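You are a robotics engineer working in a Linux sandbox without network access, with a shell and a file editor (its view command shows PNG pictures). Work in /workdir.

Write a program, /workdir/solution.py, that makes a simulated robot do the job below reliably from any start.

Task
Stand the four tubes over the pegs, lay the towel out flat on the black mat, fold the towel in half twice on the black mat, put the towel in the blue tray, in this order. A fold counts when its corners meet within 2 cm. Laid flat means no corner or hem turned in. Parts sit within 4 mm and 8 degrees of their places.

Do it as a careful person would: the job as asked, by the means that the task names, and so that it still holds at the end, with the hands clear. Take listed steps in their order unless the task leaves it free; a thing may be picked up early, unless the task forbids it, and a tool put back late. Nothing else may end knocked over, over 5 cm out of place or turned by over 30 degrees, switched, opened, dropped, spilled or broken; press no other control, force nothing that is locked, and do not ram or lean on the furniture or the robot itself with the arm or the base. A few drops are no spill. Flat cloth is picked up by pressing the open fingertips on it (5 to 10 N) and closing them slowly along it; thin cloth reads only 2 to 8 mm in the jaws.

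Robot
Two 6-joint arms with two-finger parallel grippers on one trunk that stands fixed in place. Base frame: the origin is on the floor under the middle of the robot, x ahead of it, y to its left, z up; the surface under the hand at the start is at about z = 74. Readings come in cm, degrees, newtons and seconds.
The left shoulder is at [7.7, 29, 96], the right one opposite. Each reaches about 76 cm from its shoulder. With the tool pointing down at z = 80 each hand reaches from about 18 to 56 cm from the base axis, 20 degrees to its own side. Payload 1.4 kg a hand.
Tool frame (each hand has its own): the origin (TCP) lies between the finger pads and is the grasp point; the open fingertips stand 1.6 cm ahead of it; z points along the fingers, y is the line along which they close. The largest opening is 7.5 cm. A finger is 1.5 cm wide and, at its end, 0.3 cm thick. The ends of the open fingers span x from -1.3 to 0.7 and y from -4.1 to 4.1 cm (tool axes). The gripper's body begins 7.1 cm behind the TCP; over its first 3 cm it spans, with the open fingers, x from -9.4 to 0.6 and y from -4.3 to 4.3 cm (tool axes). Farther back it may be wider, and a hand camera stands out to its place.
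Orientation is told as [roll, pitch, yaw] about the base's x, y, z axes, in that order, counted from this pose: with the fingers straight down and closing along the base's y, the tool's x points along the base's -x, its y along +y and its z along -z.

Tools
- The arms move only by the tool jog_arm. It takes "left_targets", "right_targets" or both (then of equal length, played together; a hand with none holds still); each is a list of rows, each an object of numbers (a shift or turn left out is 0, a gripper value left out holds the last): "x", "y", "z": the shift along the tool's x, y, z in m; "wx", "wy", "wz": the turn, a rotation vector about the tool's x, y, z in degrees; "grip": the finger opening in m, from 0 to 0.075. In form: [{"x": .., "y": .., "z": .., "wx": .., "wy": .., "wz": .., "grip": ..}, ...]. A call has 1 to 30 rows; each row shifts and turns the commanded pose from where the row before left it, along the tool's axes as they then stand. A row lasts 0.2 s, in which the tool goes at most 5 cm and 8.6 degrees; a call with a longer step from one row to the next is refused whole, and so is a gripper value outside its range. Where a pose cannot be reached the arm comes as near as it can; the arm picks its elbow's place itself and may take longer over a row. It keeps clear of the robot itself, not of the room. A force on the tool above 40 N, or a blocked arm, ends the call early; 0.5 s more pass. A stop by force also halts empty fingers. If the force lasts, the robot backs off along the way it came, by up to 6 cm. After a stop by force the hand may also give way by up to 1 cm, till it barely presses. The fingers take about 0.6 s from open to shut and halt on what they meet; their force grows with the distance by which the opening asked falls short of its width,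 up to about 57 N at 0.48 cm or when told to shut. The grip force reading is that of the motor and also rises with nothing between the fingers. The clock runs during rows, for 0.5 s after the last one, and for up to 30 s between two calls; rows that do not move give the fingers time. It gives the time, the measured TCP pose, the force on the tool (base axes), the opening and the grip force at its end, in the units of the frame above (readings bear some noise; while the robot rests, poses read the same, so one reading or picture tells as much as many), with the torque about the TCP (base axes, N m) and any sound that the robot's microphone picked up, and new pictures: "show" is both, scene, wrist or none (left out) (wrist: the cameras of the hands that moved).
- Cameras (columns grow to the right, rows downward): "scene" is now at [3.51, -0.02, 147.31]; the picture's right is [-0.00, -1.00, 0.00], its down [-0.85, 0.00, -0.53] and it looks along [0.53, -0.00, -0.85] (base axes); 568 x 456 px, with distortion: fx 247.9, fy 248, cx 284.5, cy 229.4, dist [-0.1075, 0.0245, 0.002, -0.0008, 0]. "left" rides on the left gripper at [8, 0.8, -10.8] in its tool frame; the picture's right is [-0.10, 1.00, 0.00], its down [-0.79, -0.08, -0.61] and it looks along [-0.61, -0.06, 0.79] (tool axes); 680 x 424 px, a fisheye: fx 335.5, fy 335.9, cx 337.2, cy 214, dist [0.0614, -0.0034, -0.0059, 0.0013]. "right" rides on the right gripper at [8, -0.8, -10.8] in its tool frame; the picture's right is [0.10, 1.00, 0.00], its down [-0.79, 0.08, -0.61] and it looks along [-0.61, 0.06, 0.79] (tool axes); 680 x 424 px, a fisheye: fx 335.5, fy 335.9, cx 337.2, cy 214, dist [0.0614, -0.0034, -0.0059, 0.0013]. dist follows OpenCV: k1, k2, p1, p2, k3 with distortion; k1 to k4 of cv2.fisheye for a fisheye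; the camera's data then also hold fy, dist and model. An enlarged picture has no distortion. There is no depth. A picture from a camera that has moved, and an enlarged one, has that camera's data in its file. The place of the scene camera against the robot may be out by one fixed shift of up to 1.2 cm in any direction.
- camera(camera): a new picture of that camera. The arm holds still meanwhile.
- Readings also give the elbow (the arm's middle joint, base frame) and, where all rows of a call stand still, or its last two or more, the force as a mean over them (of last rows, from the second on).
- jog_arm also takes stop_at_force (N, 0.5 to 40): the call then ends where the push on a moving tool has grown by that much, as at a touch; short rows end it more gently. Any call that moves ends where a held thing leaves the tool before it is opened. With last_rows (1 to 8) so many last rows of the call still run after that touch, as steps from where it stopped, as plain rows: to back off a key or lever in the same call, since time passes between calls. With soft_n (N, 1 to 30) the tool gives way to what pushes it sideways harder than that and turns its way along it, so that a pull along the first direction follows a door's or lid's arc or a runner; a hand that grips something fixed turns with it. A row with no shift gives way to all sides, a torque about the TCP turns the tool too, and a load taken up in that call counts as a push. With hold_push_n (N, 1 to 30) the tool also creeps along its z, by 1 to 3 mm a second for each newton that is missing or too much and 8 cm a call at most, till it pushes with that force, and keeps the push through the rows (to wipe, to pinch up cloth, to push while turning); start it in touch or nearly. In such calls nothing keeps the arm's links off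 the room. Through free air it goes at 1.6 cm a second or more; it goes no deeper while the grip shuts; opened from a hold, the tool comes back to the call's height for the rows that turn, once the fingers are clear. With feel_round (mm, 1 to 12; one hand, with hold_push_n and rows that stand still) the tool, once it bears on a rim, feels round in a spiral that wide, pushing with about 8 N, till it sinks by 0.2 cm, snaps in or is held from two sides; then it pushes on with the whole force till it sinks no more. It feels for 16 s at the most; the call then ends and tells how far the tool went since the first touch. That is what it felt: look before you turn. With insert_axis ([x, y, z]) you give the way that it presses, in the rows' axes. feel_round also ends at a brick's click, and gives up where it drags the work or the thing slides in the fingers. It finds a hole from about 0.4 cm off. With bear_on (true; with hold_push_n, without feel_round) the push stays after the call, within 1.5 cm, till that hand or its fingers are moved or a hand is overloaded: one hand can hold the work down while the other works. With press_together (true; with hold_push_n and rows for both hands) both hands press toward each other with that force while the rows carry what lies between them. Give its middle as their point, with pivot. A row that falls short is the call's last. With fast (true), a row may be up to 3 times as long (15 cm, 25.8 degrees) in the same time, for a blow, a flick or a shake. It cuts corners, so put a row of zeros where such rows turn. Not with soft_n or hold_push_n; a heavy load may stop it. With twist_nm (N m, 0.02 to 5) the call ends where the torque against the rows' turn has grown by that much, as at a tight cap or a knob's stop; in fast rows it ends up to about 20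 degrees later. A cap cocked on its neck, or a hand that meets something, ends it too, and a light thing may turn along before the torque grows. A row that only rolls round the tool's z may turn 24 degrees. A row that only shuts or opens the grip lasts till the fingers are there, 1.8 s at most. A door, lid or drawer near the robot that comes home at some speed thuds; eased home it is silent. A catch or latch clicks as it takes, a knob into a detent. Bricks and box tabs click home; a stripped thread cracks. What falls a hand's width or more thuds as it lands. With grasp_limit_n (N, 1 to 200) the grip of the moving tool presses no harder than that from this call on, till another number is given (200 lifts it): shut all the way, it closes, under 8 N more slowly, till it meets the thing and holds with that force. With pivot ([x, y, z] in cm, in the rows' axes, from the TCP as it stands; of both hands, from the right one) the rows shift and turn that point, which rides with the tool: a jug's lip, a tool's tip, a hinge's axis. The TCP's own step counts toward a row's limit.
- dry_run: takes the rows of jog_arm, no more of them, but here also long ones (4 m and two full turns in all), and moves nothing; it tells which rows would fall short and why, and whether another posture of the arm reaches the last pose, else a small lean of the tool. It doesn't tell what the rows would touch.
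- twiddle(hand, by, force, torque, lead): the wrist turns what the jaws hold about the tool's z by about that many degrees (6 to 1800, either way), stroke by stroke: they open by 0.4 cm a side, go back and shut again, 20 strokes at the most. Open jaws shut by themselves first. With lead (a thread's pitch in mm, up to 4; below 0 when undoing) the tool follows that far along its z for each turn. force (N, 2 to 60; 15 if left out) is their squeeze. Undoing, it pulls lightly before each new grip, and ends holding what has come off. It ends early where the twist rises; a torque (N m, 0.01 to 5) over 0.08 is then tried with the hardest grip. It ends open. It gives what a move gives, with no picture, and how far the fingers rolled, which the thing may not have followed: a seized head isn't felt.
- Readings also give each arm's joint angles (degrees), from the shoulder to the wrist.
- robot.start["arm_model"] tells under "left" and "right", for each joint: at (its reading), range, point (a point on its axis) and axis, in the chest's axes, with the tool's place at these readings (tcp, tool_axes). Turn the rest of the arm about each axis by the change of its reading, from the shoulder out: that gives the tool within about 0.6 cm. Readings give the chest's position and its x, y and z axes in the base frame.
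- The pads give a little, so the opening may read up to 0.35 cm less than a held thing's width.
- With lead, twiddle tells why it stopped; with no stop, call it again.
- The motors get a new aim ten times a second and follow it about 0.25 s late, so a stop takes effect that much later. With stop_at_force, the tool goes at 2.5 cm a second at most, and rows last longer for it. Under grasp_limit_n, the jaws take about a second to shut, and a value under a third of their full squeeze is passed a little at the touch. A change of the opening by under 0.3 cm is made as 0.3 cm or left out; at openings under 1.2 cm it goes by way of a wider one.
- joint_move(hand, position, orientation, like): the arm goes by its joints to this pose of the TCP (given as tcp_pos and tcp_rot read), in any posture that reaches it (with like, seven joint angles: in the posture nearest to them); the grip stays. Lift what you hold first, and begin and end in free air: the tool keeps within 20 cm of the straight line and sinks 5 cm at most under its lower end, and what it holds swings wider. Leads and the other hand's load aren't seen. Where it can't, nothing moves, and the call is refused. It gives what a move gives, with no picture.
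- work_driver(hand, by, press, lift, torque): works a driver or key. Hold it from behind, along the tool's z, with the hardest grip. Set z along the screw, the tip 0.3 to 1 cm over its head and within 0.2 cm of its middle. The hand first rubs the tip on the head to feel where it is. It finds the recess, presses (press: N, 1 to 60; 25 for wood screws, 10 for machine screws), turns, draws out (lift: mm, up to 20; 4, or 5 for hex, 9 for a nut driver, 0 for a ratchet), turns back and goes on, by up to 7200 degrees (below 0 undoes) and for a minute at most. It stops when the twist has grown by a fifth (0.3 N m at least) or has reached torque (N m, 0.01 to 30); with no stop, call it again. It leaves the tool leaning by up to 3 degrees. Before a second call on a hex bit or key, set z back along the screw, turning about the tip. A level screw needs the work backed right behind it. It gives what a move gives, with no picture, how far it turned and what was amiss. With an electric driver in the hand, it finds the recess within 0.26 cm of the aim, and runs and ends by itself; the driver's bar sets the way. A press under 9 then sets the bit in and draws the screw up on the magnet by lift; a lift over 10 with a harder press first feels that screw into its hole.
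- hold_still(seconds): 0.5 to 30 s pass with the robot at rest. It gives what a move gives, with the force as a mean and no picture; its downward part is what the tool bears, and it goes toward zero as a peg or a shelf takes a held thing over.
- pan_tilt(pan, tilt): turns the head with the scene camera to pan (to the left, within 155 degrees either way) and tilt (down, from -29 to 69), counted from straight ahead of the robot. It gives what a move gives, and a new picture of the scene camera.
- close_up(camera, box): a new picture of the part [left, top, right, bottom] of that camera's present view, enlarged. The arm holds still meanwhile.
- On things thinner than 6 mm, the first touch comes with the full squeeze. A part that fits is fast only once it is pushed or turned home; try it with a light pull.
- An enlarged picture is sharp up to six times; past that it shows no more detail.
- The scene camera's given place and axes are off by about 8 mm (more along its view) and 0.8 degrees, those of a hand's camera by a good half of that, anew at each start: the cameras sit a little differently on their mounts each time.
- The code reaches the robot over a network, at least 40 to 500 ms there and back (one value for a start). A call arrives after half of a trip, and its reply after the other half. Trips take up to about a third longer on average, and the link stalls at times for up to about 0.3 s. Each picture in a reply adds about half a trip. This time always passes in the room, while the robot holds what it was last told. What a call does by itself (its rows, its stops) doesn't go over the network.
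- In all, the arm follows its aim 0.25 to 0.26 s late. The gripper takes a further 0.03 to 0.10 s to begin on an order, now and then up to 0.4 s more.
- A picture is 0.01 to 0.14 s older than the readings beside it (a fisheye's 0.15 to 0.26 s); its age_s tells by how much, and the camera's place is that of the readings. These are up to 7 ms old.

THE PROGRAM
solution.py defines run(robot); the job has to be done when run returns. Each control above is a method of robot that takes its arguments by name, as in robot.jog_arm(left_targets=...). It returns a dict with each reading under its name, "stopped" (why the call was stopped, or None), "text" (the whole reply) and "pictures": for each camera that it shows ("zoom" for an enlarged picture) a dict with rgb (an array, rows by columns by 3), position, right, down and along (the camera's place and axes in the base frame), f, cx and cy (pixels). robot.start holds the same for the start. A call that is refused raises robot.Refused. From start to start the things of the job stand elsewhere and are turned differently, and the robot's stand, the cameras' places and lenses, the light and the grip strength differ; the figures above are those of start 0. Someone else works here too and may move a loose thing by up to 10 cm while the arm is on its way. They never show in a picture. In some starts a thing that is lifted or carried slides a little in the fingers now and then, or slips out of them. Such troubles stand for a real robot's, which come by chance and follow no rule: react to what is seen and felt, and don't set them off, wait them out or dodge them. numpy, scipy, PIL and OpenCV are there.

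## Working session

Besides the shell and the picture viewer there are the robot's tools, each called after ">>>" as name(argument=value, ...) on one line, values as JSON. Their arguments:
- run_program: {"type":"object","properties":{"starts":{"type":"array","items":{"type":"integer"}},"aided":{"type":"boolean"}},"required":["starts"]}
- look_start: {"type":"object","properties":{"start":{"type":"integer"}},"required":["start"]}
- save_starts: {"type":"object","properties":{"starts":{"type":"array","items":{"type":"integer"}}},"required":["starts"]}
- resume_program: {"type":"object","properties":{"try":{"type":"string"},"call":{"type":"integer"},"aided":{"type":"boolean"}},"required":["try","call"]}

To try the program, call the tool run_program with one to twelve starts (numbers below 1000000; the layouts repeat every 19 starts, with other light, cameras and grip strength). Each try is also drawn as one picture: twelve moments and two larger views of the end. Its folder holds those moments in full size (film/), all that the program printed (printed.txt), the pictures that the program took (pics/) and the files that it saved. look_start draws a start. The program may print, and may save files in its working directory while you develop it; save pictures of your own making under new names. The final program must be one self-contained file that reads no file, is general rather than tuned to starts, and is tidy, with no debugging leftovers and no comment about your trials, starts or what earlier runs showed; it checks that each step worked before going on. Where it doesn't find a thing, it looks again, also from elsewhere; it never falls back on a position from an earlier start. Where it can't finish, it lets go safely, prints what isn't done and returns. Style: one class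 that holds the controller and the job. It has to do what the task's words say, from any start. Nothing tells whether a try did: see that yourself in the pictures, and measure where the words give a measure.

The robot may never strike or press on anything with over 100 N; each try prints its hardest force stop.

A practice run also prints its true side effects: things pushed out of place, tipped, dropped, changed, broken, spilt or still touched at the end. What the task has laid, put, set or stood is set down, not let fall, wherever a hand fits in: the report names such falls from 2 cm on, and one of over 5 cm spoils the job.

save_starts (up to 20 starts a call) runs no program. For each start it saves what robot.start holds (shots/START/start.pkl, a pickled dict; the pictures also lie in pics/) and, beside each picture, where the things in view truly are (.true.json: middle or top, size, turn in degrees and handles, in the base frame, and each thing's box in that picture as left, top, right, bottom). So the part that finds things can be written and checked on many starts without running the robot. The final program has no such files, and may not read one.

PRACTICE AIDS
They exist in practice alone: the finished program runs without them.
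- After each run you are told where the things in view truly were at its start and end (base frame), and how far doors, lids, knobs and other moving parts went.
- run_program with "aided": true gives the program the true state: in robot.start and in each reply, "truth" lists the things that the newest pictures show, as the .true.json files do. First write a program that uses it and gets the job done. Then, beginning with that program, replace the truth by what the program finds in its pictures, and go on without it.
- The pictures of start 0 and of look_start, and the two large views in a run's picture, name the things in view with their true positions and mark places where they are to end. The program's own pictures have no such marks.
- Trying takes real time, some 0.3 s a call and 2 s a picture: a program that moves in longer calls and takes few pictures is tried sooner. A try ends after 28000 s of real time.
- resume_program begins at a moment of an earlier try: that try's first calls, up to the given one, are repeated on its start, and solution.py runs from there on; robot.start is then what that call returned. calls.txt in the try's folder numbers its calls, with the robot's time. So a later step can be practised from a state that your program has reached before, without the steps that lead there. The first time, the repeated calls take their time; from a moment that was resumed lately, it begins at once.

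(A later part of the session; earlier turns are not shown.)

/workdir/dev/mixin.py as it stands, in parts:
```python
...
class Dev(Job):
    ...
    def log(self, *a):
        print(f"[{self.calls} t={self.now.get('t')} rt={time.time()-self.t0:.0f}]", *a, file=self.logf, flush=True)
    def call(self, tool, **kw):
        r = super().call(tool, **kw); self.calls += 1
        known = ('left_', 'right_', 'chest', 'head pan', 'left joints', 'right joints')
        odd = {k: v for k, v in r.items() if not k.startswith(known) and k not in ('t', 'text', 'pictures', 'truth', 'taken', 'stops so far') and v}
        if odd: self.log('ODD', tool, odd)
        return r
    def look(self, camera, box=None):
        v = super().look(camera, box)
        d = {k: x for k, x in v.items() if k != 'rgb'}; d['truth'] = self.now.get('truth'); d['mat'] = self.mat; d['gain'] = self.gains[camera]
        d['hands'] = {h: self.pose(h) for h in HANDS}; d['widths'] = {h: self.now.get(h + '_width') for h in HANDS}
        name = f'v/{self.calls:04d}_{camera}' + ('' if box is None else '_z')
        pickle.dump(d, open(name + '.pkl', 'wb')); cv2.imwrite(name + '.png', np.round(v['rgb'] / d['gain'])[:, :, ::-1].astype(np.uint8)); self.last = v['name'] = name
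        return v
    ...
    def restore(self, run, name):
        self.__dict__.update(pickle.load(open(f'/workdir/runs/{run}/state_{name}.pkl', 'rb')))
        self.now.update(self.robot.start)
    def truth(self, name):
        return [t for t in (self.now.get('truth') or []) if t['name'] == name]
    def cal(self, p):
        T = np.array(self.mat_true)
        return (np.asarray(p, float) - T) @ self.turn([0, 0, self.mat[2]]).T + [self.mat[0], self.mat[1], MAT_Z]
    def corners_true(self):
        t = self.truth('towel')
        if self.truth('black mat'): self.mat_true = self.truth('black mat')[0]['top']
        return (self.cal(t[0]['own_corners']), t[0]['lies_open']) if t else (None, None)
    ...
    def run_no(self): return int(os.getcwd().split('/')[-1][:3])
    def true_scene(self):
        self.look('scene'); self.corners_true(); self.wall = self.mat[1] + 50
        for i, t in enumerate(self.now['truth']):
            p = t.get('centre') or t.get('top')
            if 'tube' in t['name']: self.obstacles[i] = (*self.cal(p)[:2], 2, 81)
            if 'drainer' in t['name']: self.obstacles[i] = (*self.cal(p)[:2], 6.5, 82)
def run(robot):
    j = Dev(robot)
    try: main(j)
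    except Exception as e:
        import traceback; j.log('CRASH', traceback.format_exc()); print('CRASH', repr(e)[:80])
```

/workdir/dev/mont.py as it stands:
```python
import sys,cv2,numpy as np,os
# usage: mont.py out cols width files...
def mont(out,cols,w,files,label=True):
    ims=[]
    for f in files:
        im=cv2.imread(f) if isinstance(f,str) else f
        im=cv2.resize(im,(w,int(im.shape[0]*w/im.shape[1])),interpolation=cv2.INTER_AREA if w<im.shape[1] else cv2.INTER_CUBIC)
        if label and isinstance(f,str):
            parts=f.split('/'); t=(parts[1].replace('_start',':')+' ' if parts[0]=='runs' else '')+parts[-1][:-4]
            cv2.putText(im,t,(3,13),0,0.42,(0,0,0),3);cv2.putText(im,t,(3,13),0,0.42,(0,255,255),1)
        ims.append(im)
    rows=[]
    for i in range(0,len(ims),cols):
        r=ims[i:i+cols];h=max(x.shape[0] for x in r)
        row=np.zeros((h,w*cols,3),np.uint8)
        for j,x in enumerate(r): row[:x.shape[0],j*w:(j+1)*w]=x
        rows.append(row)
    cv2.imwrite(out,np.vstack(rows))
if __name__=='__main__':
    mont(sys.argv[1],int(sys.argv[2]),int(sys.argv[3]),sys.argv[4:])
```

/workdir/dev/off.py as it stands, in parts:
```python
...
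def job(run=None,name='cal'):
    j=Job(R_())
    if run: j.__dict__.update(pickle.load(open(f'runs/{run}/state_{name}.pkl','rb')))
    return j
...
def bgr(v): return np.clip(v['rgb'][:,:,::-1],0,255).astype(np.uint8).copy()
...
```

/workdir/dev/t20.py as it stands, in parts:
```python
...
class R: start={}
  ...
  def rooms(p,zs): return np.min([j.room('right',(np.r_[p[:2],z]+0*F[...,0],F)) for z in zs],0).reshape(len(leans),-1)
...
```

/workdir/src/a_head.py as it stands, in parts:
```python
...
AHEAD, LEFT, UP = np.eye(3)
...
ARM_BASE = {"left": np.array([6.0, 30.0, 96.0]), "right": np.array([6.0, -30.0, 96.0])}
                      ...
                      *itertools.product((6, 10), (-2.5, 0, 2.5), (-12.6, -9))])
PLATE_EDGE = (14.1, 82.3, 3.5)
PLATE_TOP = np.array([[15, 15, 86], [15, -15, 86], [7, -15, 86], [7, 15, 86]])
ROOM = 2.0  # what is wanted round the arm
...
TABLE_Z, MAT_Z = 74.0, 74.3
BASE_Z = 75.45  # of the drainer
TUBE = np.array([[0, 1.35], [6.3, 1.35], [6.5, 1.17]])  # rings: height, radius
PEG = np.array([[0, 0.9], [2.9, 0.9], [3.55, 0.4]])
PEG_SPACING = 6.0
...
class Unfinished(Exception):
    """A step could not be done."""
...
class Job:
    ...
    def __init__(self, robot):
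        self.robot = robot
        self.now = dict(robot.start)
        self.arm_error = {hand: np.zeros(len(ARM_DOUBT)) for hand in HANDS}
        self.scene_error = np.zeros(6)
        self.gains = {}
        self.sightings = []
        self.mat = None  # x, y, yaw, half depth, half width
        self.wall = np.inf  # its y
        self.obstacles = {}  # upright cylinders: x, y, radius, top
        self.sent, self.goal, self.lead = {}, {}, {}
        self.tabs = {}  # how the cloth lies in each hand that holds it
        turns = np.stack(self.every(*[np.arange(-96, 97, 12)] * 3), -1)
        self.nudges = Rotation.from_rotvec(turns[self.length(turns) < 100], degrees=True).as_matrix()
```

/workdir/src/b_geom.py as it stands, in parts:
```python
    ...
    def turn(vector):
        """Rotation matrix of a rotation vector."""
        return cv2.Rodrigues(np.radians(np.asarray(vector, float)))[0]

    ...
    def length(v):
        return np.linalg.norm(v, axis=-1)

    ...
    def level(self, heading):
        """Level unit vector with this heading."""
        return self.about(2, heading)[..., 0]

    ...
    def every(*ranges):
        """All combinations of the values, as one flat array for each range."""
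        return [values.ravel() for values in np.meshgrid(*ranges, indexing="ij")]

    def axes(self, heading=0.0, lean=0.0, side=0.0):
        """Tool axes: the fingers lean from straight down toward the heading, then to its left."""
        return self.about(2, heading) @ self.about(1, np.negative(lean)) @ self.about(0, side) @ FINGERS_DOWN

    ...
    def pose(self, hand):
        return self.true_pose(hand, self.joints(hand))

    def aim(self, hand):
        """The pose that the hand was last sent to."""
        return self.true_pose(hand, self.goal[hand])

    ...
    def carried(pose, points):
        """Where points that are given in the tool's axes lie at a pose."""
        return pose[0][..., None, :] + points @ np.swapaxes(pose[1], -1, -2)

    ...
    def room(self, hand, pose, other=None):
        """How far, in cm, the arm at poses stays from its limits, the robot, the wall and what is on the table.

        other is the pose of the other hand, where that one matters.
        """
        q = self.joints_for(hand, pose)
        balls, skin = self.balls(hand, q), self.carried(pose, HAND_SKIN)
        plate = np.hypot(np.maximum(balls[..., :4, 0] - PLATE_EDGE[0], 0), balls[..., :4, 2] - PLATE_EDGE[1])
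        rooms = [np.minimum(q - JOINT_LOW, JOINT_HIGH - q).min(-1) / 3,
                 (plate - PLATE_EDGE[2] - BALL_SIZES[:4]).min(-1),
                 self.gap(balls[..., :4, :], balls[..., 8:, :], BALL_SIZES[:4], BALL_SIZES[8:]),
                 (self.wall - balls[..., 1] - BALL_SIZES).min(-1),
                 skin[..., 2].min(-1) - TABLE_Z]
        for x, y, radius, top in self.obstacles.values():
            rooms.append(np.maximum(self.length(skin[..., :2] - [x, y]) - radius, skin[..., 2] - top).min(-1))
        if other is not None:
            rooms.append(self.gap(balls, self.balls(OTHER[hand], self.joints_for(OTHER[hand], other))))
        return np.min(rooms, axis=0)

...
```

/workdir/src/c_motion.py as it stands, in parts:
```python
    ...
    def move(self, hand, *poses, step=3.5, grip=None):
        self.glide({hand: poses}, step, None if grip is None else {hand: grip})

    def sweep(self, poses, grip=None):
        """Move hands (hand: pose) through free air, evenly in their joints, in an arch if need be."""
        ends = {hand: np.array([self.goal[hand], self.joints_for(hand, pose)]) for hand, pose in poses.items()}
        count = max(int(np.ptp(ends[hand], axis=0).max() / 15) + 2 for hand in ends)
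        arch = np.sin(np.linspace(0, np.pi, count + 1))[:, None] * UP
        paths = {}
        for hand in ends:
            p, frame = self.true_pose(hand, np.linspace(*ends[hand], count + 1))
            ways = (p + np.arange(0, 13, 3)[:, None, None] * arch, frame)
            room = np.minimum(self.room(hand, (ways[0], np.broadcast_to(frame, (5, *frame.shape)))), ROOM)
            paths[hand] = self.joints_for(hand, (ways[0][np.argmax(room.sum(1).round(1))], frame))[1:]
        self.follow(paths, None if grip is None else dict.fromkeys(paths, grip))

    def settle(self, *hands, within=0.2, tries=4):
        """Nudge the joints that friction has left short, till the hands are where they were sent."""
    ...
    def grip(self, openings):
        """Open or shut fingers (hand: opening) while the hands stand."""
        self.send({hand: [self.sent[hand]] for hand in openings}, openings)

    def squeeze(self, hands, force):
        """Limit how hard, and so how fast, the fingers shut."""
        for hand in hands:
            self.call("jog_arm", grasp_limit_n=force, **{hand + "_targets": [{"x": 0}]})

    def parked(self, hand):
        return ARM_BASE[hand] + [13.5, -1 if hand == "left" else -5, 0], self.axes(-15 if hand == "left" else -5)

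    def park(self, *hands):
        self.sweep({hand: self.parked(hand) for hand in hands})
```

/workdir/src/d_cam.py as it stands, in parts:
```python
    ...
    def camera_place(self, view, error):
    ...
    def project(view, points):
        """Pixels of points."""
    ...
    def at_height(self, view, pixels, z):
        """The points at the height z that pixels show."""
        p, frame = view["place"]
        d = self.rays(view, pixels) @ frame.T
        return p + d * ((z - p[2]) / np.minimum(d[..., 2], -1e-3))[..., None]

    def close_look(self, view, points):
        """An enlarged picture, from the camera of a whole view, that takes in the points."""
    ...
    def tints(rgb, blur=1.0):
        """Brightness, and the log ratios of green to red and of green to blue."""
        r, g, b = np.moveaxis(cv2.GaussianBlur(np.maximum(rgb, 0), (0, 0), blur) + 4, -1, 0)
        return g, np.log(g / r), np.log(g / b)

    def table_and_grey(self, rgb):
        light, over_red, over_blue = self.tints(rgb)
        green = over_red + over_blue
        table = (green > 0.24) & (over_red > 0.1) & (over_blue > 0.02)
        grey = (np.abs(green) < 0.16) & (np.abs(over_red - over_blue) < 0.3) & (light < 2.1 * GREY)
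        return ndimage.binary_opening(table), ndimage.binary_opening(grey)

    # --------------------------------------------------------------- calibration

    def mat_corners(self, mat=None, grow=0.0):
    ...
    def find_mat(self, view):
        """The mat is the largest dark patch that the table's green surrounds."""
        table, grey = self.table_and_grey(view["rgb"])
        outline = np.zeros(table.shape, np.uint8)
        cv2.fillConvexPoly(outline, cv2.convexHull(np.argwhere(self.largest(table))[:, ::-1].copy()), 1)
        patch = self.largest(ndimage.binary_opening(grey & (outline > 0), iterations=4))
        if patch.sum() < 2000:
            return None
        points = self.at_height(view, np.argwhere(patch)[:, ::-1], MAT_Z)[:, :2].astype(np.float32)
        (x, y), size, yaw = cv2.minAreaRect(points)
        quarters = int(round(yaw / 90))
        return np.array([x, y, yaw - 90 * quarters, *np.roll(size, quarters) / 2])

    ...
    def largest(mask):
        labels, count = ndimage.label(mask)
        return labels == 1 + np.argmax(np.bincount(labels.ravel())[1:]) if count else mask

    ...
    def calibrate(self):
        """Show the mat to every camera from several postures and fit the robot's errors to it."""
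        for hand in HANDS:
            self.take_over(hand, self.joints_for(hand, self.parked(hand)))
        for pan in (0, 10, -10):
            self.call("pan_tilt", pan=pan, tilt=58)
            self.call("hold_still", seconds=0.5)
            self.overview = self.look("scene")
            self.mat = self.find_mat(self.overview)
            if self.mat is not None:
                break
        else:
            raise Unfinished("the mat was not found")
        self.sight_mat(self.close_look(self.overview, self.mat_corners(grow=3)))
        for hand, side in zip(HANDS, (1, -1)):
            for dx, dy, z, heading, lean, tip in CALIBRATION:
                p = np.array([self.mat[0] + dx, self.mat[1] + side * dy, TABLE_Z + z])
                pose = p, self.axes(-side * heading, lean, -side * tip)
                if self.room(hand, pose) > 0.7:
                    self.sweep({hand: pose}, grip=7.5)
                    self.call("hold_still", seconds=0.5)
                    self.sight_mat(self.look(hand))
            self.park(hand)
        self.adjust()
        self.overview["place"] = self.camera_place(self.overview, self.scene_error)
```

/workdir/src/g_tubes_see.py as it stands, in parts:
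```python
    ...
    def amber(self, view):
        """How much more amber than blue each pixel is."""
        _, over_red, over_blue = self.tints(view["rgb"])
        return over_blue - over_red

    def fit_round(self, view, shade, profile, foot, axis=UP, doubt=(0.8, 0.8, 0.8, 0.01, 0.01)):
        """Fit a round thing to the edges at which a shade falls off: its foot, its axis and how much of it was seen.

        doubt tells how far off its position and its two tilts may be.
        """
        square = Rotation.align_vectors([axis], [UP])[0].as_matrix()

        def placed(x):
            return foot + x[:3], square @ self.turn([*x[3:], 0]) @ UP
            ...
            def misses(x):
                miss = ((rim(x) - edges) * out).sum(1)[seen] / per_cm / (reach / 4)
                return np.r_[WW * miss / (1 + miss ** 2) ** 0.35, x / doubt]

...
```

```bash
cd /workdir; python3 - <<'E'
s=open('src/a_head.py').read()
s=s.replace("TUBE = np.array([[0, 1.35], [6.3, 1.35], [6.5, 1.17]])","TUBE = np.array([[0, 1.33], [6.25, 1.33], [6.5, 1.13]])").replace("PEG = np.array([[0, 0.9], [2.9, 0.9], [3.55, 0.4]])","PEG = np.array([[0, 0.85], [3.2, 0.85], [3.6, 0.45]])")
s=s.replace("PLATE_EDGE = (","FINGER_SKIN = np.array([[x, side * (2.3 - z / 4), z] for side in (1, -1) for z in (1.6, -0.5, -2.5, -4.5, -6.5)\n                        for x in (0.5, min(z, 0) - 1)])\nPLATE_EDGE = (")
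s=s.replace("self.obstacles = {}  #","self.obstacles = []  #")
open('src/a_head.py','w').write(s)
s=open('src/b_geom.py').read()
s=s.replace('''        for x, y, radius, top in self.obstacles.values():
''','''        skin = np.concatenate([skin, self.carried(pose, FINGER_SKIN)], -2)
        for x, y, radius, top in self.obstacles:
''')
open('src/b_geom.py','w').write(s)
s=open('src/c_motion.py').read()
s=s.replace('''            ways = (p + np''','''            p[:, 2] = np.maximum(p[:, 2], np.linspace(p[0, 2], p[-1, 2], count + 1))
            ways = (p + np''')
open('src/c_motion.py','w').write(s)
s=open('src/g_tubes_see.py').read()
s=s.replace("WW * miss","0.25 * miss")
s+='''
    def find_pegs(self, view):
        """The feet of the four pegs, told from the drainer's white base; none if that is not seen."""
        light, over_red, over_blue = self.tints(view["rgb"])
        table = self.largest(self.table_and_grey(view["rgb"])[0])
        around = cv2.fillConvexPoly(np.zeros(table.shape, np.uint8), cv2.convexHull(np.argwhere(table)[:, ::-1].copy()), 1)
        white = (light > 1.3 * np.median(light[table])) & (np.abs(over_red) < 0.1) & (np.abs(over_blue) < 0.17)
        base = self.largest(ndimage.binary_opening(white & (around > 0), iterations=2))
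        if not base.any():
            return []
        points = self.at_height(view, np.argwhere(base)[:, ::-1], BASE_Z - 0.4)[:, :2].astype(np.float32)
        middle, size, yaw = cv2.minAreaRect(points)
        if not 10 < min(size) <= max(size) < 14.5:
            return []
        return list([*middle, BASE_Z] + PEG_SPACING / np.sqrt(2) * self.level(yaw + np.arange(45, 360, 90)))

    def share(self, view, mask, points):
        """Which share of sets of points a mask covers."""
        pixels = np.moveaxis(self.project(view, points), -1, 0)[::-1]
        return ndimage.map_coordinates(mask.astype(np.float32), pixels, order=1).mean(-1)

    def see_tubes(self):
        """A new look at the bench: the free pegs, and the feet of the tubes that stand on the table."""
        x, y = self.every(np.arange(17, 82, 0.3), self.mat[1] - np.arange(8, 47, 0.3))
        grid = np.c_[x, y, np.full(len(x), TABLE_Z)]
        view = self.close_look(self.overview, np.r_[grid, grid + 8 * UP])
        amber, (_, over_red, over_blue) = self.amber(view), self.tints(view["rgb"])
        glass = np.where(ndimage.binary_closing((over_red < -0.3) & (over_blue > 0.1), iterations=2), 1.0, -1.0)
        inner = (np.arange(0.5, 6.1, 1.1)[:, None, None] * UP + 0.8 * self.level(np.arange(0, 360, 60))).reshape(-1, 3)
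        spots, free, tubes, self.obstacles = self.find_pegs(view), [], [], []

        def explain(foot):
            foot = self.fit_round(view, np.clip(amber, 0, 1.3), TUBE, foot, doubt=(1, 1, 0.01, 0.01, 0.01))[0]
            hull = cv2.convexHull(self.hull(view, TUBE + [0, 0.15], foot).astype(np.int32))
            cv2.fillConvexPoly(glass, hull, 0.4)
            self.obstacles.append((*foot[:2], TUBE[0, 1], foot[2] + TUBE[-1, 0]))
            return foot

        for spot in spots:
            foot = self.fit_round(view, np.clip(-amber, -0.2, 1), PEG, spot, doubt=(1, 1, 0.01, 0.01, 0.01))[0]
            if self.share(view, amber < -0.5, foot + np.outer([2.2, 2.7, 3.2], UP)) > 0.6:
                free.append(foot)
                self.obstacles.append((*foot[:2], PEG[0, 1], BASE_Z + PEG[-1, 0]))
            elif self.share(view, glass > 0, spot + inner[12:]) > 0.6:
                explain(spot)
        covered = len(self.obstacles) - len(free)
        grid = grid[self.share(view, glass, grid[:, None] + 3.25 * UP) > 0]
        for _ in range(4 if len(grid) else 0):
            beyond = self.share(view, glass, grid[:, None] + np.outer([-2.8, 9.3], UP))
            score = self.share(view, glass, grid[:, None] + inner) - 0.05 * beyond
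            if score.max() > 0.7:
                tubes.append(explain(grid[score.argmax()]))
        return dict(covered=covered, pegs=free, tubes=tubes, view=view, glass=glass)
'''
open('src/g_tubes_see.py','w').write(s)
E
cat > dev/t24.py <<'E'
exec(open('/workdir/dev/off.py').read())
import time
ims=[]; ET=[]; EP=[]
for r in sorted(glob.glob('runs/055*')):
    j=job(r[5:]); T=np.array(j.mat_true); cal=lambda p:(np.asarray(p,float)-T)@j.turn([0,0,j.mat[2]]).T+[*j.mat[:2],MAT_Z]; out=[]
    for f in sorted(glob.glob(r+'/v/*scene_z.png'))[2:]:
        v=view(f); j.close_look=lambda *a:v; t0=time.time(); b=j.see_tubes()
        tt=[cal(x['centre']) for x in v['truth'] if 'tube' in x['name']]; d=[x for x in v['truth'] if 'drainer' in x['name']][0]
        pp=[cal(d['centre'])+4.243*j.level(d['yaw']+j.mat[2]+45+90*i) for i in range(4)]
        near=lambda p,Q:min(((p-q)[:2] for q in Q),key=j.length)
        ET+=[near(t,tt) for t in b['tubes']]; EP+=[near(p,pp) for p in b['pegs']]; out.append(f"{b['covered']}{len(b['pegs'])}{len(b['tubes'])}")
        if b['covered']+len(b['pegs'])!=4 or len(b['pegs'])!=len(b['tubes']):
            im=bgr(v); im[b['glass']>0.5]=(0,255,255); ims.append(im)
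    print(r[-2:],out,round(time.time()-t0,1))
for E in (ET,EP): print(np.mean(E,0),np.std(E,0),np.sort(j.length(np.array(E)))[-5:])
if ims: mont('pics/m.png',3,560,ims[:6])
E
python3 dev/t24.py
```

```text
76 ['044', '133', '222', '311', '400'] 0.3
77 ['044', '133', '222', '311', '400'] 0.3
78 ['044', '133', '222', '311', '400'] 0.3
81 ['043', '132', '221', '310', '310'] 0.3
83 ['044', '133', '222', '311', '400'] 0.3
84 ['044', '133', '222', '311', '400'] 0.4
87 ['044', '133', '222', '311', '400'] 0.4
88 ['043', '132', '221', '310', '400'] 0.3
90 ['043', '132', '221', '310', '400'] 0.3
91 ['044', '133', '222', '311', '400'] 0.3
[-0.02 -0.22] [0.09 0.19] [0.52 0.52 0.52 0.58 0.64]
[ 0.17 -0.21] [0.11 0.16] [0.54 0.54 0.54 0.55 0.55]
```

View /workdir/pics/m.png

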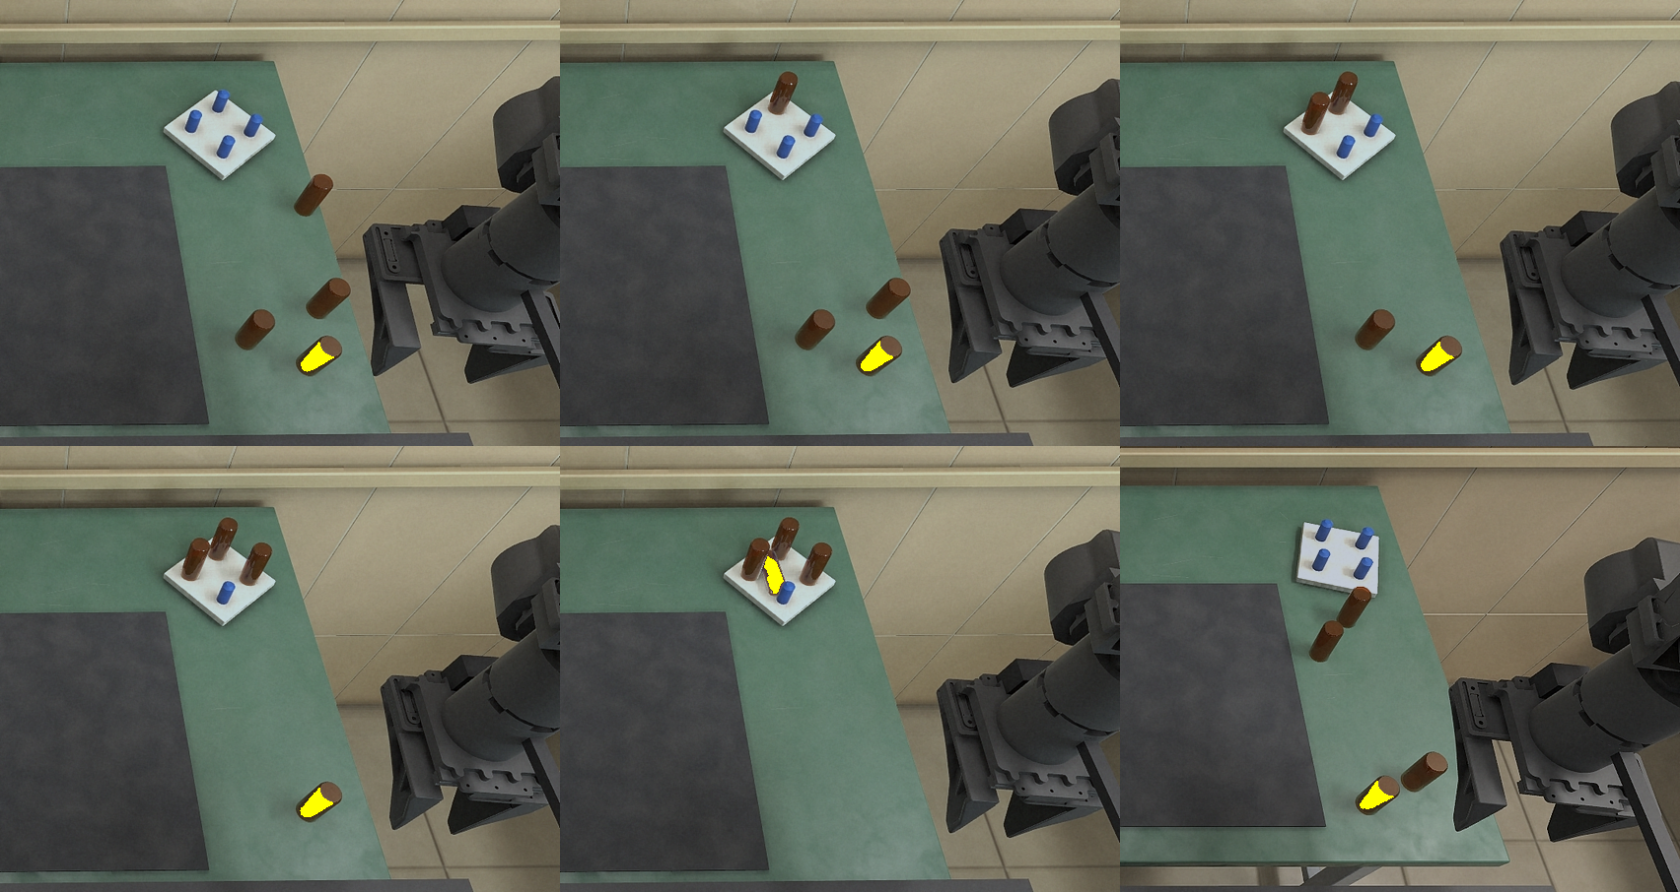

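```bash
cd /workdir; python3 - <<'E'
s=open('src/g_tubes_see.py').read()
s=s.replace('''        glass = np.where(ndimage.binary_closing((over_red < -0.3) & (over_blue > 0.1), iterations=2), 1.0, -1.0)
''','''        brown = ndimage.binary_closing((over_red < -0.3) & (over_blue > 0.1), iterations=2)
        glass = np.where(brown, 1, np.where((over_red < -0.05) & (over_blue > 0.05), 0.45, -1))
''')
s=s.replace('''        table = self.largest(self.table_and_grey(view["rgb"])[0])
        around = cv2.fillConvexPoly(np.zeros(table.shape, np.uint8), cv2.convexHull(np.argwhere(table)[:, ::-1].copy()), 1)
''','''        table, around = self.table_top(view)
''').replace("white & (around > 0)","white & around")
s=s.replace("glass > 0, spot + inner[12:]) > 0.6","brown, spot + inner[6:]) > 0.5")
s=s.replace("grid = grid[self.share(view, glass, grid[:, None] + 3.25 * UP) > 0]","grid = grid[self.share(view, brown, grid[:, None] + 2 * UP) * self.share(view, self.table_top(view)[1], grid[:, None]) > 0]")
s=s.replace("score.max() > 0.7","score.max() > 0.62")
open('src/g_tubes_see.py','w').write(s)
s=open('src/d_cam.py').read()
s=s.replace('''        table, grey = self.table_and_grey(view["rgb"])
        outline = np.zeros(table.shape, np.uint8)
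        cv2.fillConvexPoly(outline, cv2.convexHull(np.argwhere(self.largest(table))[:, ::-1].copy()), 1)
        patch = self.largest(ndimage.binary_opening(grey & (outline > 0), iterations=4))
''','''        dark = self.table_and_grey(view["rgb"])[1] & self.table_top(view)[1]
        patch = self.largest(ndimage.binary_opening(dark, iterations=4))
''')
s=s.replace('''    # --------------------------------------------------------------- calibration
''','''    def table_top(self, view):
        """Where a picture shows the table's green, and all that lies within its outline."""
        table = self.largest(self.table_and_grey(view["rgb"])[0])
        within = np.zeros(table.shape, np.uint8)
        if table.any():
            cv2.fillConvexPoly(within, cv2.convexHull(np.argwhere(table)[:, ::-1].copy()), 1)
        return table, within > 0

    # --------------------------------------------------------------- calibration
''')
s=s.replace('''        self.overview["place"] = self.camera_place(self.overview, self.scene_error)
''','''        self.overview["place"] = self.camera_place(self.overview, self.scene_error)
        green = np.argwhere(self.table_top(self.overview)[0])[:, ::-1]
        self.wall = np.percentile(self.at_height(self.overview, green, TABLE_Z)[:, 1], 99.8)
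''')
open('src/d_cam.py','w').write(s)
E
python3 dev/t24.py; cat > dev/t25.py <<'E'
exec(open('/workdir/dev/off.py').read())
for r in sorted(glob.glob('runs/055*')+glob.glob('runs/036*')):
    j=job(r[5:]); o=j.overview; g=np.argwhere(j.table_top(o)[0])[:,::-1]; P=j.at_height(o,g,TABLE_Z); print(r[-2:],(np.percentile(P[:,1],[0.2,99,99.8])-j.mat[1]),np.percentile(P[:,0],99.8).round(1)-j.mat[0].round(1),end='; ')
E
python3 dev/t25.py;  python3 dev/mont.py pics/m.png 5 360 $(for r in runs/055*; do ls $r/v/*scene_z.png | sed -n 2p; done)
```

```text
76 ['044', '133', '222', '311', '400'] 0.3
77 ['044', '133', '222', '311', '400'] 0.4
78 ['044', '133', '222', '311', '400'] 0.3
81 ['044', '133', '222', '311', '311'] 0.3
83 ['044', '133', '222', '311', '400'] 0.3
84 ['044', '133', '222', '311', '400'] 0.4
87 ['044', '133', '222', '311', '400'] 0.4
88 ['043', '133', '222', '311', '400'] 0.3
90 ['044', '133', '222', '311', '400'] 0.3
91 ['044', '133', '222', '311', '400'] 0.3
[-0.01 -0.23] [0.2  0.19] [0.52 0.52 0.57 0.64 2.  ]
[ 0.17 -0.21] [0.11 0.16] [0.54 0.54 0.54 0.55 0.55]
62 [-41.39  48.58  49.46] 39.49999999999999; 63 [-41.33  48.77  49.66] 39.199999999999996; 64 [-41.4   47.9   49.31] 39.3; 65 [-41.67  48.58  49.4 ] 39.6; 66 [-41.35  48.6   49.47] 39.2; 67 [-41.45  48.63  49.53] 39.300000000000004; 68 [-41.52  48.8   49.68] 39.699999999999996; 69 [-41.34  49.01  49.58] 39.2; 70 [-41.22  48.12  49.24] 39.300000000000004; 76 [-41.05  48.45  49.19] 39.00000000000001; 77 [-41.43  49.21  49.79] 39.099999999999994; 78 [-40.97  47.99  49.11] 39.10000000000001; 81 [-41.58  48.85  49.74] 39.400000000000006; 83 [-41.34  47.73  49.15] 39.00000000000001; 84 [-41.72  48.71  49.52] 39.599999999999994; 87 [-41.36  48.79  49.66] 39.3; 88 [-41.64  49.41  49.94] 39.39999999999999; 90 [-41.42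  48.01  49.27] 39.400000000000006; 91 [-41.15  47.43  49.07] 39.099999999999994; 
```

View /workdir/pics/m.png

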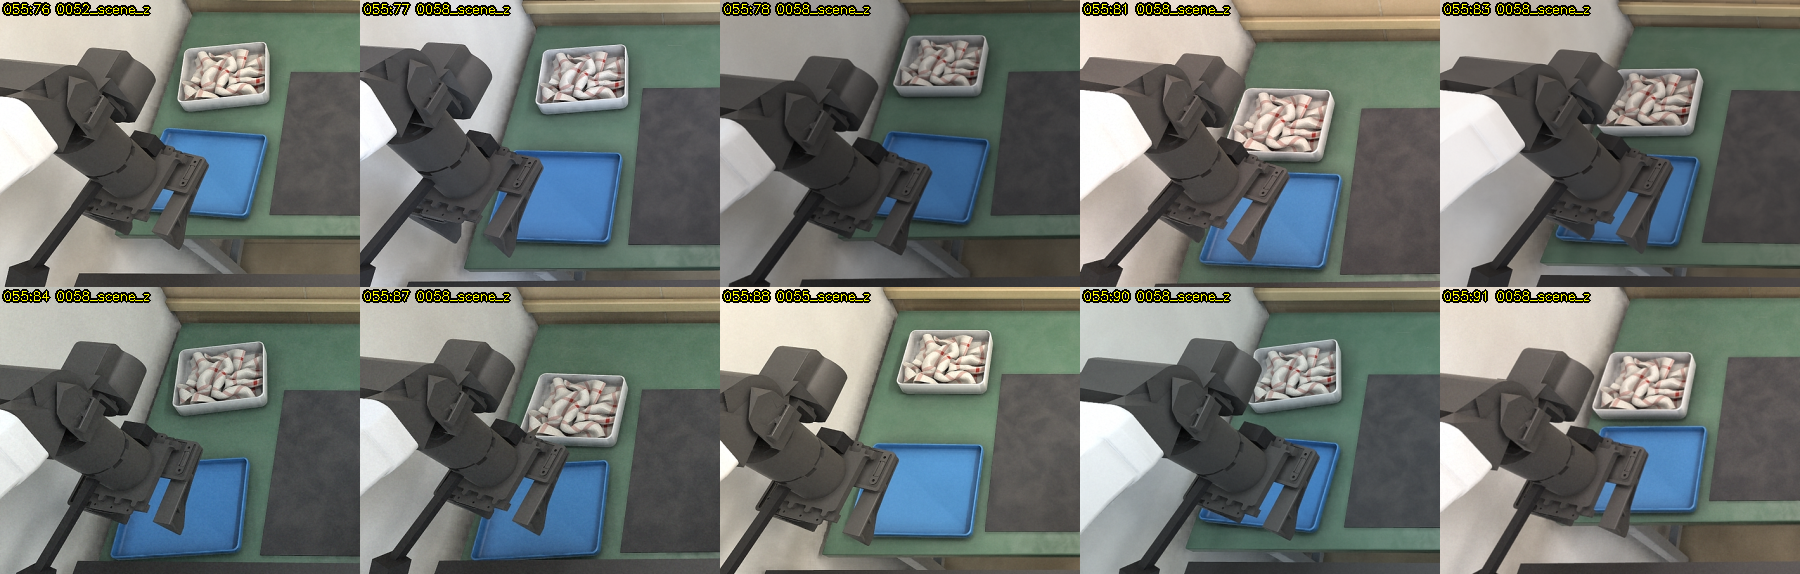

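```bash
cd /workdir; sed 's/^            if score.max() > 0.62:/            SC.append(round(float(score.max()),2))\n&/' -i src/g_tubes_see.py; cat > dev/t26.py <<'E'
exec(open('/workdir/dev/off.py').read())
for r in sorted(glob.glob('runs/055*')):
    j=job(r[5:]); out=[]
    for f in sorted(glob.glob(r+'/v/*scene_z.png'))[2::2]:
        SC=[]; v=view(f); j.close_look=lambda *a:v; b=j.see_tubes(); out.append(SC)
        if r[-2:]=='88' and len(out)==1: im=bgr(v); g=cv2.cvtColor(((b['glass']+1)*127).astype(np.uint8),8); mont('pics/m.png',2,600,[im,g])
    print(r[-2:],out)
E
python3 dev/t26.py; sed -i '/SC.append/d' src/g_tubes_see.py
```

```text
76 [[1.03, 1.02, 1.01, 1.01], [1.03, 1.01, 0.45, 0.45], [0.45, 0.45, 0.45, 0.45]]
77 [[1.05, 1.05, 1.04, 0.97], [1.05, 0.97, 0.45, 0.45], [0.45, 0.45, 0.45, 0.45]]
78 [[1.05, 1.04, 1.01, 1.0], [1.05, 1.0, 0.45, 0.45], [0.45, 0.45, 0.45, 0.45]]
81 [[1.04, 1.03, 1.01, 0.94], [0.99, 0.94, 0.45, 0.45], [0.64, 0.45, 0.45, 0.45]]
83 [[1.05, 1.03, 1.03, 0.95], [1.03, 1.02, 0.45, 0.45], [0.45, 0.45, 0.45, 0.45]]
84 [[1.05, 1.04, 1.01, 1.0], [1.05, 1.0, 0.45, 0.45], [0.45, 0.45, 0.45, 0.45]]
87 [[1.05, 1.03, 1.01, 0.95], [1.02, 0.95, 0.45, 0.45], [0.45, 0.45, 0.45, 0.45]]
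88 [[1.0, 1.01, 0.98, 0.48], [0.98, 0.62, 0.45, 0.45], [0.45, 0.45, 0.45, 0.45]]
90 [[1.03, 1.02, 1.02, 0.85], [1.02, 0.88, 0.45, 0.45], [0.45, 0.45, 0.45, 0.45]]
91 [[1.04, 1.04, 1.01, 1.0], [1.01, 1.0, 0.45, 0.45], [0.42, 0.42, 0.42, 0.42]]
```

View /workdir/pics/m.png

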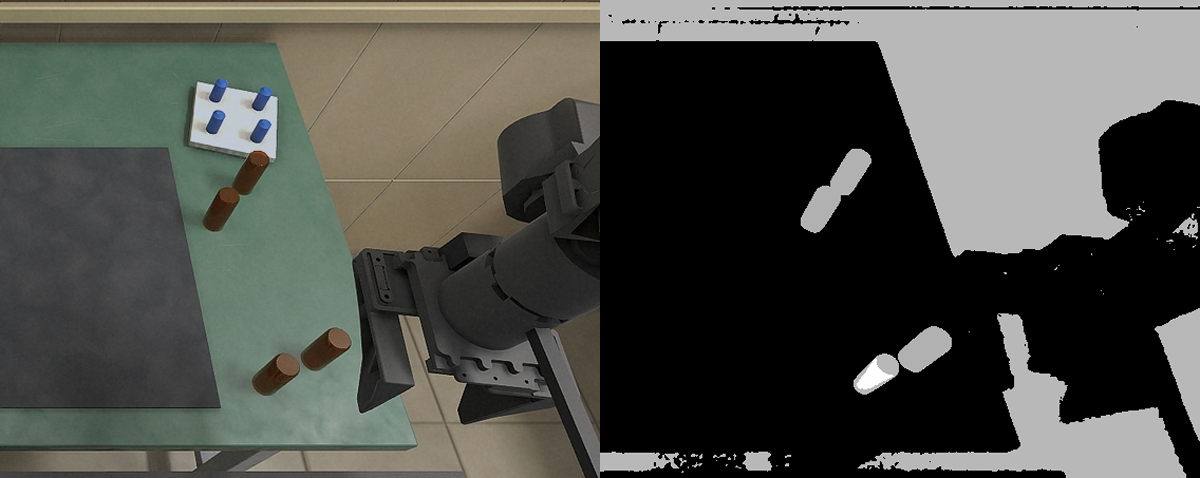

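```bash
cd /workdir; python3 - <<'E'
s=open('src/g_tubes_see.py').read()
s=s.replace('''np.where((over_red < -0.05) & (over_blue > 0.05), 0.45, -1))''','''np.where(amber > 0.12, 0.45, -1))''').replace("(over_red < -0.3) & (over_blue > 0.1)","(over_red < -0.22) & (amber > 0.7)")
s=s.replace("inner = (np.arange(0.5, 6.1, 1.1)[:, None, None] * UP + 0.8 *","inner = (np.arange(0.8, 6, 1)[:, None, None] * UP + 0.7 *")
open('src/g_tubes_see.py','w').write(s)
E
sed 's/^            if score.max() > 0.62:/            SC.append(round(float(score.max()),2))\n&/' -i src/g_tubes_see.py;python3 dev/t26.py; sed -i '/SC.append/d' src/g_tubes_see.py;  python3 dev/t24.py | tail -2
```

```text
76 [[1.05, 1.05, 1.01, 0.96], [1.05, 0.96, 0.45, 0.45], [0.45, 0.45, 0.45, 0.45]]
77 [[1.05, 1.05, 1.05, 1.01], [1.05, 1.02, 0.45, 0.45], [0.45, 0.45, 0.45, 0.45]]
78 [[1.05, 1.05, 1.01, 0.96], [1.05, 0.96, 0.45, 0.45], [0.45, 0.45, 0.45, 0.45]]
81 [[1.01, 1.01, 0.98, 0.96], [0.98, 0.96, 0.45, 0.45], [0.69, 0.46, 0.46, 0.46]]
83 [[1.05, 1.05, 1.04, 0.86], [1.05, 1.04, 0.45, 0.45], [0.45, 0.45, 0.45, 0.45]]
84 [[1.05, 1.05, 1.01, 0.94], [1.05, 1.01, 0.45, 0.45], [0.45, 0.45, 0.45, 0.45]]
87 [[1.05, 1.05, 0.98, 0.96], [0.97, 0.97, 0.45, 0.45], [0.45, 0.45, 0.45, 0.45]]
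88 [[1.01, 1.01, 0.99, 0.67], [0.99, 0.77, 0.45, 0.45], [0.45, 0.45, 0.45, 0.45]]
90 [[1.05, 1.05, 1.04, 0.87], [1.05, 0.88, 0.45, 0.45], [0.45, 0.45, 0.45, 0.45]]
91 [[1.05, 1.05, 1.01, 0.91], [1.01, 0.94, 0.45, 0.45], [0.43, 0.43, 0.43, 0.43]]
[-0.02 -0.23] [0.2  0.19] [0.52 0.52 0.52 0.64 1.96]
[ 0.17 -0.21] [0.11 0.16] [0.54 0.54 0.54 0.55 0.55]
```

```bash
cd /workdir; git mv 2>/dev/null; mv src/g_tubes_see.py src/e_tubes_see.py; mv src/e_cloth_see.py src/g_cloth_see.py; mv src/f_cloth.py src/h_cloth.py; python3 - <<'E'
s=open('src/e_tubes_see.py').read()
s=s.replace("score.max() > 0.62","score.max() > 0.56")
s=s.replace("    def find_pegs(",'''    def fit_tube(self, view, foot, axis=UP, doubt=(1, 1, 0.01, 0.01, 0.01)):
        """Foot, axis and share seen of a tube that is near the given place, or None if there is none."""
        amber = self.amber(view)
        foot, axis, seen = self.fit_round(view, np.clip(amber, 0, 1.3), TUBE, foot, axis, doubt)
        return (foot, axis, seen) if self.share(view, amber > 0.6, foot + np.outer(range(1, 7), axis)) > 0.3 else None

    def fit_peg(self, view, foot, doubt=(1, 1, 0.01, 0.01, 0.01)):
        """The foot of a free peg that is near the given place, or None if there is none."""
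        blue = -self.amber(view)
        foot = self.fit_round(view, np.clip(blue, -0.2, 1), PEG, foot, UP, doubt)[0]
        return foot if self.share(view, blue > 0.5, foot + np.outer([1, 1.7, 2.4, 3.1], UP)) > 0.45 else None

    def find_pegs(''')
s=s.replace("def fit_round(self, view, shade, profile, foot, axis=UP, doubt=(0.8, 0.8, 0.8, 0.01, 0.01)):","def fit_round(self, view, shade, profile, foot, axis, doubt):")
s=s.replace("foot = self.fit_round(view, np.clip(amber, 0, 1.3), TUBE, foot, doubt=(1, 1, 0.01, 0.01, 0.01))[0]","foot = (self.fit_tube(view, foot) or [foot])[0]")
s=s.replace('''            foot = self.fit_round(view, np.clip(-amber, -0.2, 1), PEG, spot, doubt=(1, 1, 0.01, 0.01, 0.01))[0]
            if self.share(view, amber < -0.5, foot + np.outer([2.2, 2.7, 3.2], UP)) > 0.6:
''','''            foot = self.fit_peg(view, spot)
            if foot is not None:
''')
open('src/e_tubes_see.py','w').write(s)
s=open('src/a_head.py').read()
s=s.replace("(2.3 - z / 4)","(3 - z / 4)").replace("        self.tabs = {}","        self.tube = None  # foot and axis, in the tool's axes, of the tube that is held\n        self.tabs = {}")
open('src/a_head.py','w').write(s)
s=open('src/b_geom.py').read()
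s=s.replace('''            rooms.append(np.maximum(self.length(skin[..., :2] - [x, y]) - radius, skin[..., 2] - top).min(-1))
''','''            apart = np.maximum(self.length(skin[..., :2] - [x, y]) - radius, skin[..., 2] - top).min(-1)
            rooms.append(np.where(self.length(pose[0][..., :2] - [x, y]) < 1.5, np.inf, apart))  # between the fingers
''')
open('src/b_geom.py','w').write(s)
E
cat > src/f_tubes.py <<'E'

    # ---------------------------------------------------------- handling the tubes

    def tube_grip(self, hand, tube, peg):
        """How to hold a tube so that there is room both where it stands and at its peg.

        Gives a cost, how high the tube is gripped, and the tool's axes at both places.
        """
        height, lean, heading = np.meshgrid((3.8, 4.5, 5.2), range(-30, 66, 5), range(-120, 121, 10), indexing="ij")
        frames, costs = self.axes(heading, lean), []
        for foot in (tube, peg):
            bearing, low = self.bearing(hand, foot), foot + height[..., None] * UP
            room = np.minimum(self.room(hand, (low, frames)), self.room(hand, (low + 6 * UP + 0.5 * self.level(bearing), frames)))
            costs.append(0.1 * np.abs(heading - bearing) + 0.15 * np.abs(lean - 25) + 3 * height + 20 * np.maximum(ROOM - room, 0))
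        total = costs[0].min(-1) + costs[1].min(-1)
        best = np.unravel_index(total.argmin(), total.shape)
        return total[best], height[best][0], *(frames[best][cost[best].argmin()] for cost in costs)

    def wrist_look(self, hand, foot, height):
        """An enlarged picture, from the hand, of what stands that high on a point."""
        return self.close_look(self.look(hand), foot + np.stack(self.every((-2.5, 2.5), (-2.5, 2.5), (-0.5, height)), -1))

    def holds_tube(self, hand):
        return abs(self.now[hand + "_width"] - 2 * TUBE[0, 1]) < 0.5

    def held_tube(self, hand):
        """Foot and axis of the tube in the hand."""
        p, frame = self.pose(hand)
        return p + frame @ self.tube[0], frame @ self.tube[1]

    def note_tube(self, hand, foot, axis):
        p, frame = self.pose(hand)
        self.tube = (foot - p) @ frame, axis @ frame

    def review_tube(self, hand, view):
        """See how the tube sits in the fingers now: it may have slid."""
        foot, axis = self.held_tube(hand)
        fits = [self.fit_tube(view, foot - slid * axis, axis, (0.3, 0.3, 1, 2, 2)) for slid in (0, 1.2, 2.4, -1.2)]
        if any(fits):
            self.note_tube(hand, *max(filter(None, fits), key=lambda fit: fit[2])[:2])

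    def upright(self, foot, frame):
        """The pose, near the given axes, that stands the held tube on a point."""
        frame = Rotation.align_vectors([UP], [frame @ self.tube[1]])[0].as_matrix() @ frame
        return foot - frame @ self.tube[0], frame

    def take_tube(self, hand, foot, height, frame):
        """Look at a tube from the hand and grip it; True if it is then held."""
        self.sweep({hand: (foot + 15 * UP, frame)}, grip=5)
        self.move(hand, (foot + 11 * UP, frame))
        fit = self.fit_tube(self.wrist_look(hand, foot, 7), foot, doubt=(0.5, 0.5, 0.5, 0.01, 0.01))
        if fit is None or fit[2] < 0.2:
            return False
        for above, step in ((9, 2), (height, 1.2)):
            self.move(hand, (fit[0] + above * UP, frame), step=step)
            self.settle(hand)
        self.grip({hand: 0})
        self.note_tube(hand, fit[0], UP)
        self.tube[0][1] = 0
        return self.holds_tube(hand)

    def carry_tube(self, hand, foot, frame):
        """Lift the held tube over all that stands on the table and bring it above a point."""
        top = max(obstacle[3] for obstacle in self.obstacles) + 2.5
        self.move(hand, self.upright(np.r_[self.held_tube(hand)[0][:2], top], self.aim(hand)[1]), step=2)
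        self.sweep({hand: self.upright(np.r_[foot[:2], top], frame)})

    def seat_tube(self, hand, peg, frame):
        """Line the held tube up with a peg and lower it; True if it then stands on the drainer."""
        for _ in range(3):
            self.move(hand, self.upright(peg + 6 * UP, frame), step=1.2)
            self.settle(hand, within=0.3)
            view = self.wrist_look(hand, peg, 14)
            peg = self.fit_peg(view, peg, (1, 1, 1, 0.01, 0.01))
            if peg is None:
                return False
            self.review_tube(hand, view)
            self.move(hand, self.upright(peg + 4.7 * UP, frame), step=0.6)
            self.settle(hand, within=0.15)
            self.move(hand, self.upright(peg + 2.5 * UP, frame), self.upright(peg - 0.4 * UP, frame), step=0.6)
            self.review_tube(hand, self.wrist_look(hand, peg, 9))
            off = self.held_tube(hand)[0] - peg
            if off[2] < 1.6 and self.length(off[:2]) < 1.5:
                return True
        return False

    def leave_tube(self, hand):
        """Open the fingers and take them up off the tube."""
        p, frame = self.aim(hand)
        self.grip({hand: 4.2})
        self.move(hand, (p + 7 * UP, frame), step=1.5)
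        self.tube = None

    def move_tube(self, hand, tube, peg, height, taking, setting):
        """Stand a tube over a peg, or, failing that, back where it was."""
        try:
            if self.take_tube(hand, tube, height, taking):
                self.carry_tube(hand, peg, setting)
                if self.seat_tube(hand, peg, setting):
                    self.leave_tube(hand)
        except Blocked as trouble:
            print("with a tube:", trouble)
        if self.holds_tube(hand):
            self.carry_tube(hand, tube, taking)
            self.move(hand, self.upright(tube + 2 * UP, taking), step=2)
            self.move(hand, self.upright(tube - 0.5 * UP, taking), step=0.7)
        if self.tube is not None:
            self.leave_tube(hand)

    def stand_tubes(self, hand="right"):
        """Put tubes on the pegs, the farthest peg first, till all four are seen to be covered."""
        self.squeeze([hand], 15)
        for _ in range(12):
            self.park(hand)
            bench = self.see_tubes()
            if bench["covered"] < 4 and not (bench["pegs"] and bench["tubes"]):
                p, frame = self.parked(hand)
                self.sweep({hand: (p - 12 * LEFT, frame)})
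                self.call("hold_still", seconds=0.5)
                bench = self.see_tubes()
            if bench["covered"] == 4:
                self.squeeze([hand], 200)
                return
            if bench["pegs"] and bench["tubes"]:
                peg = max(bench["pegs"], key=lambda peg: self.length(peg - ARM_BASE[hand]))
                grips = [(*self.tube_grip(hand, tube, peg), tube) for tube in bench["tubes"]]
                _, *grip, tube = min(grips, key=lambda grip: grip[0] - 0.05 * grip[-1][0])
                self.move_tube(hand, tube, peg, *grip)
        raise Unfinished("not all of the tubes stand over pegs")
E
python3 - <<'E'
s=open('/workdir/dev/mixin.py').read()
s=s.replace('''    def true_scene(self):
        self.look('scene'); self.corners_true(); self.wall = self.mat[1] + 50
        for i, t in enumerate(self.now['truth']):
            p = t.get('centre') or t.get('top')
            if 'tube' in t['name']: self.obstacles[i] = (*self.cal(p)[:2], 2, 81)
            if 'drainer' in t['name']: self.obstacles[i] = (*self.cal(p)[:2], 6.5, 82)
''','''    def true_scene(self):
        self.look('scene'); self.corners_true(); self.see_tubes()
    def see_tubes(self):
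        b = super().see_tubes(); self.log('BENCH', b['covered'], len(b['pegs']), [t[:2].round(1).tolist() for t in b['tubes']]); return b
    def move_tube(self, hand, tube, peg, height, A, B):
        self.log('PLAN', tube, peg, height, 'lean', round(np.degrees(np.arcsin(-A[2, 0]))), 'heads', [round(float(self.heading(F[:, 1]) - 90)) for F in (A, B)], 'rooms', self.room(hand, (tube + height * UP, A)).round(1), self.room(hand, (peg + height * UP, B)).round(1))
        super().move_tube(hand, tube, peg, height, A, B)
    def review_tube(self, hand, view):
        a = self.tube; super().review_tube(hand, view); self.log('REVIEW', a[0], self.tube[0] - a[0], self.tube[1] - a[1], 'foot', self.held_tube(hand)[0], 'err', self.pose(hand)[0] - self.aim(hand)[0])
    def fit_peg(self, view, foot, *a):
        g = super().fit_peg(view, foot, *a)
        if a: self.log('PEG', g if g is None else g - foot)
        return g
    def fit_tube(self, view, foot, axis=UP, doubt=(1, 1, .01, .01, .01)):
        g = super().fit_tube(view, foot, axis, doubt)
        if doubt[2] == 0.5: self.log('TUBE', g and (g[0] - foot, g[2]))
        return g
''').replace("self.now.update(self.robot.start)","self.now.update(self.robot.start)\n        if isinstance(self.obstacles, dict): self.obstacles = list(self.obstacles.values())")
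open('/workdir/dev/mixin.py','w').write(s)
E
python3 dev/t24.py | tail -3
```

```text
91 ['044', '133', '222', '311', '400'] 0.4
[-0.02 -0.23] [0.2  0.19] [0.52 0.52 0.52 0.64 1.96]
[ 0.17 -0.21] [0.11 0.16] [0.54 0.54 0.54 0.55 0.55]
```

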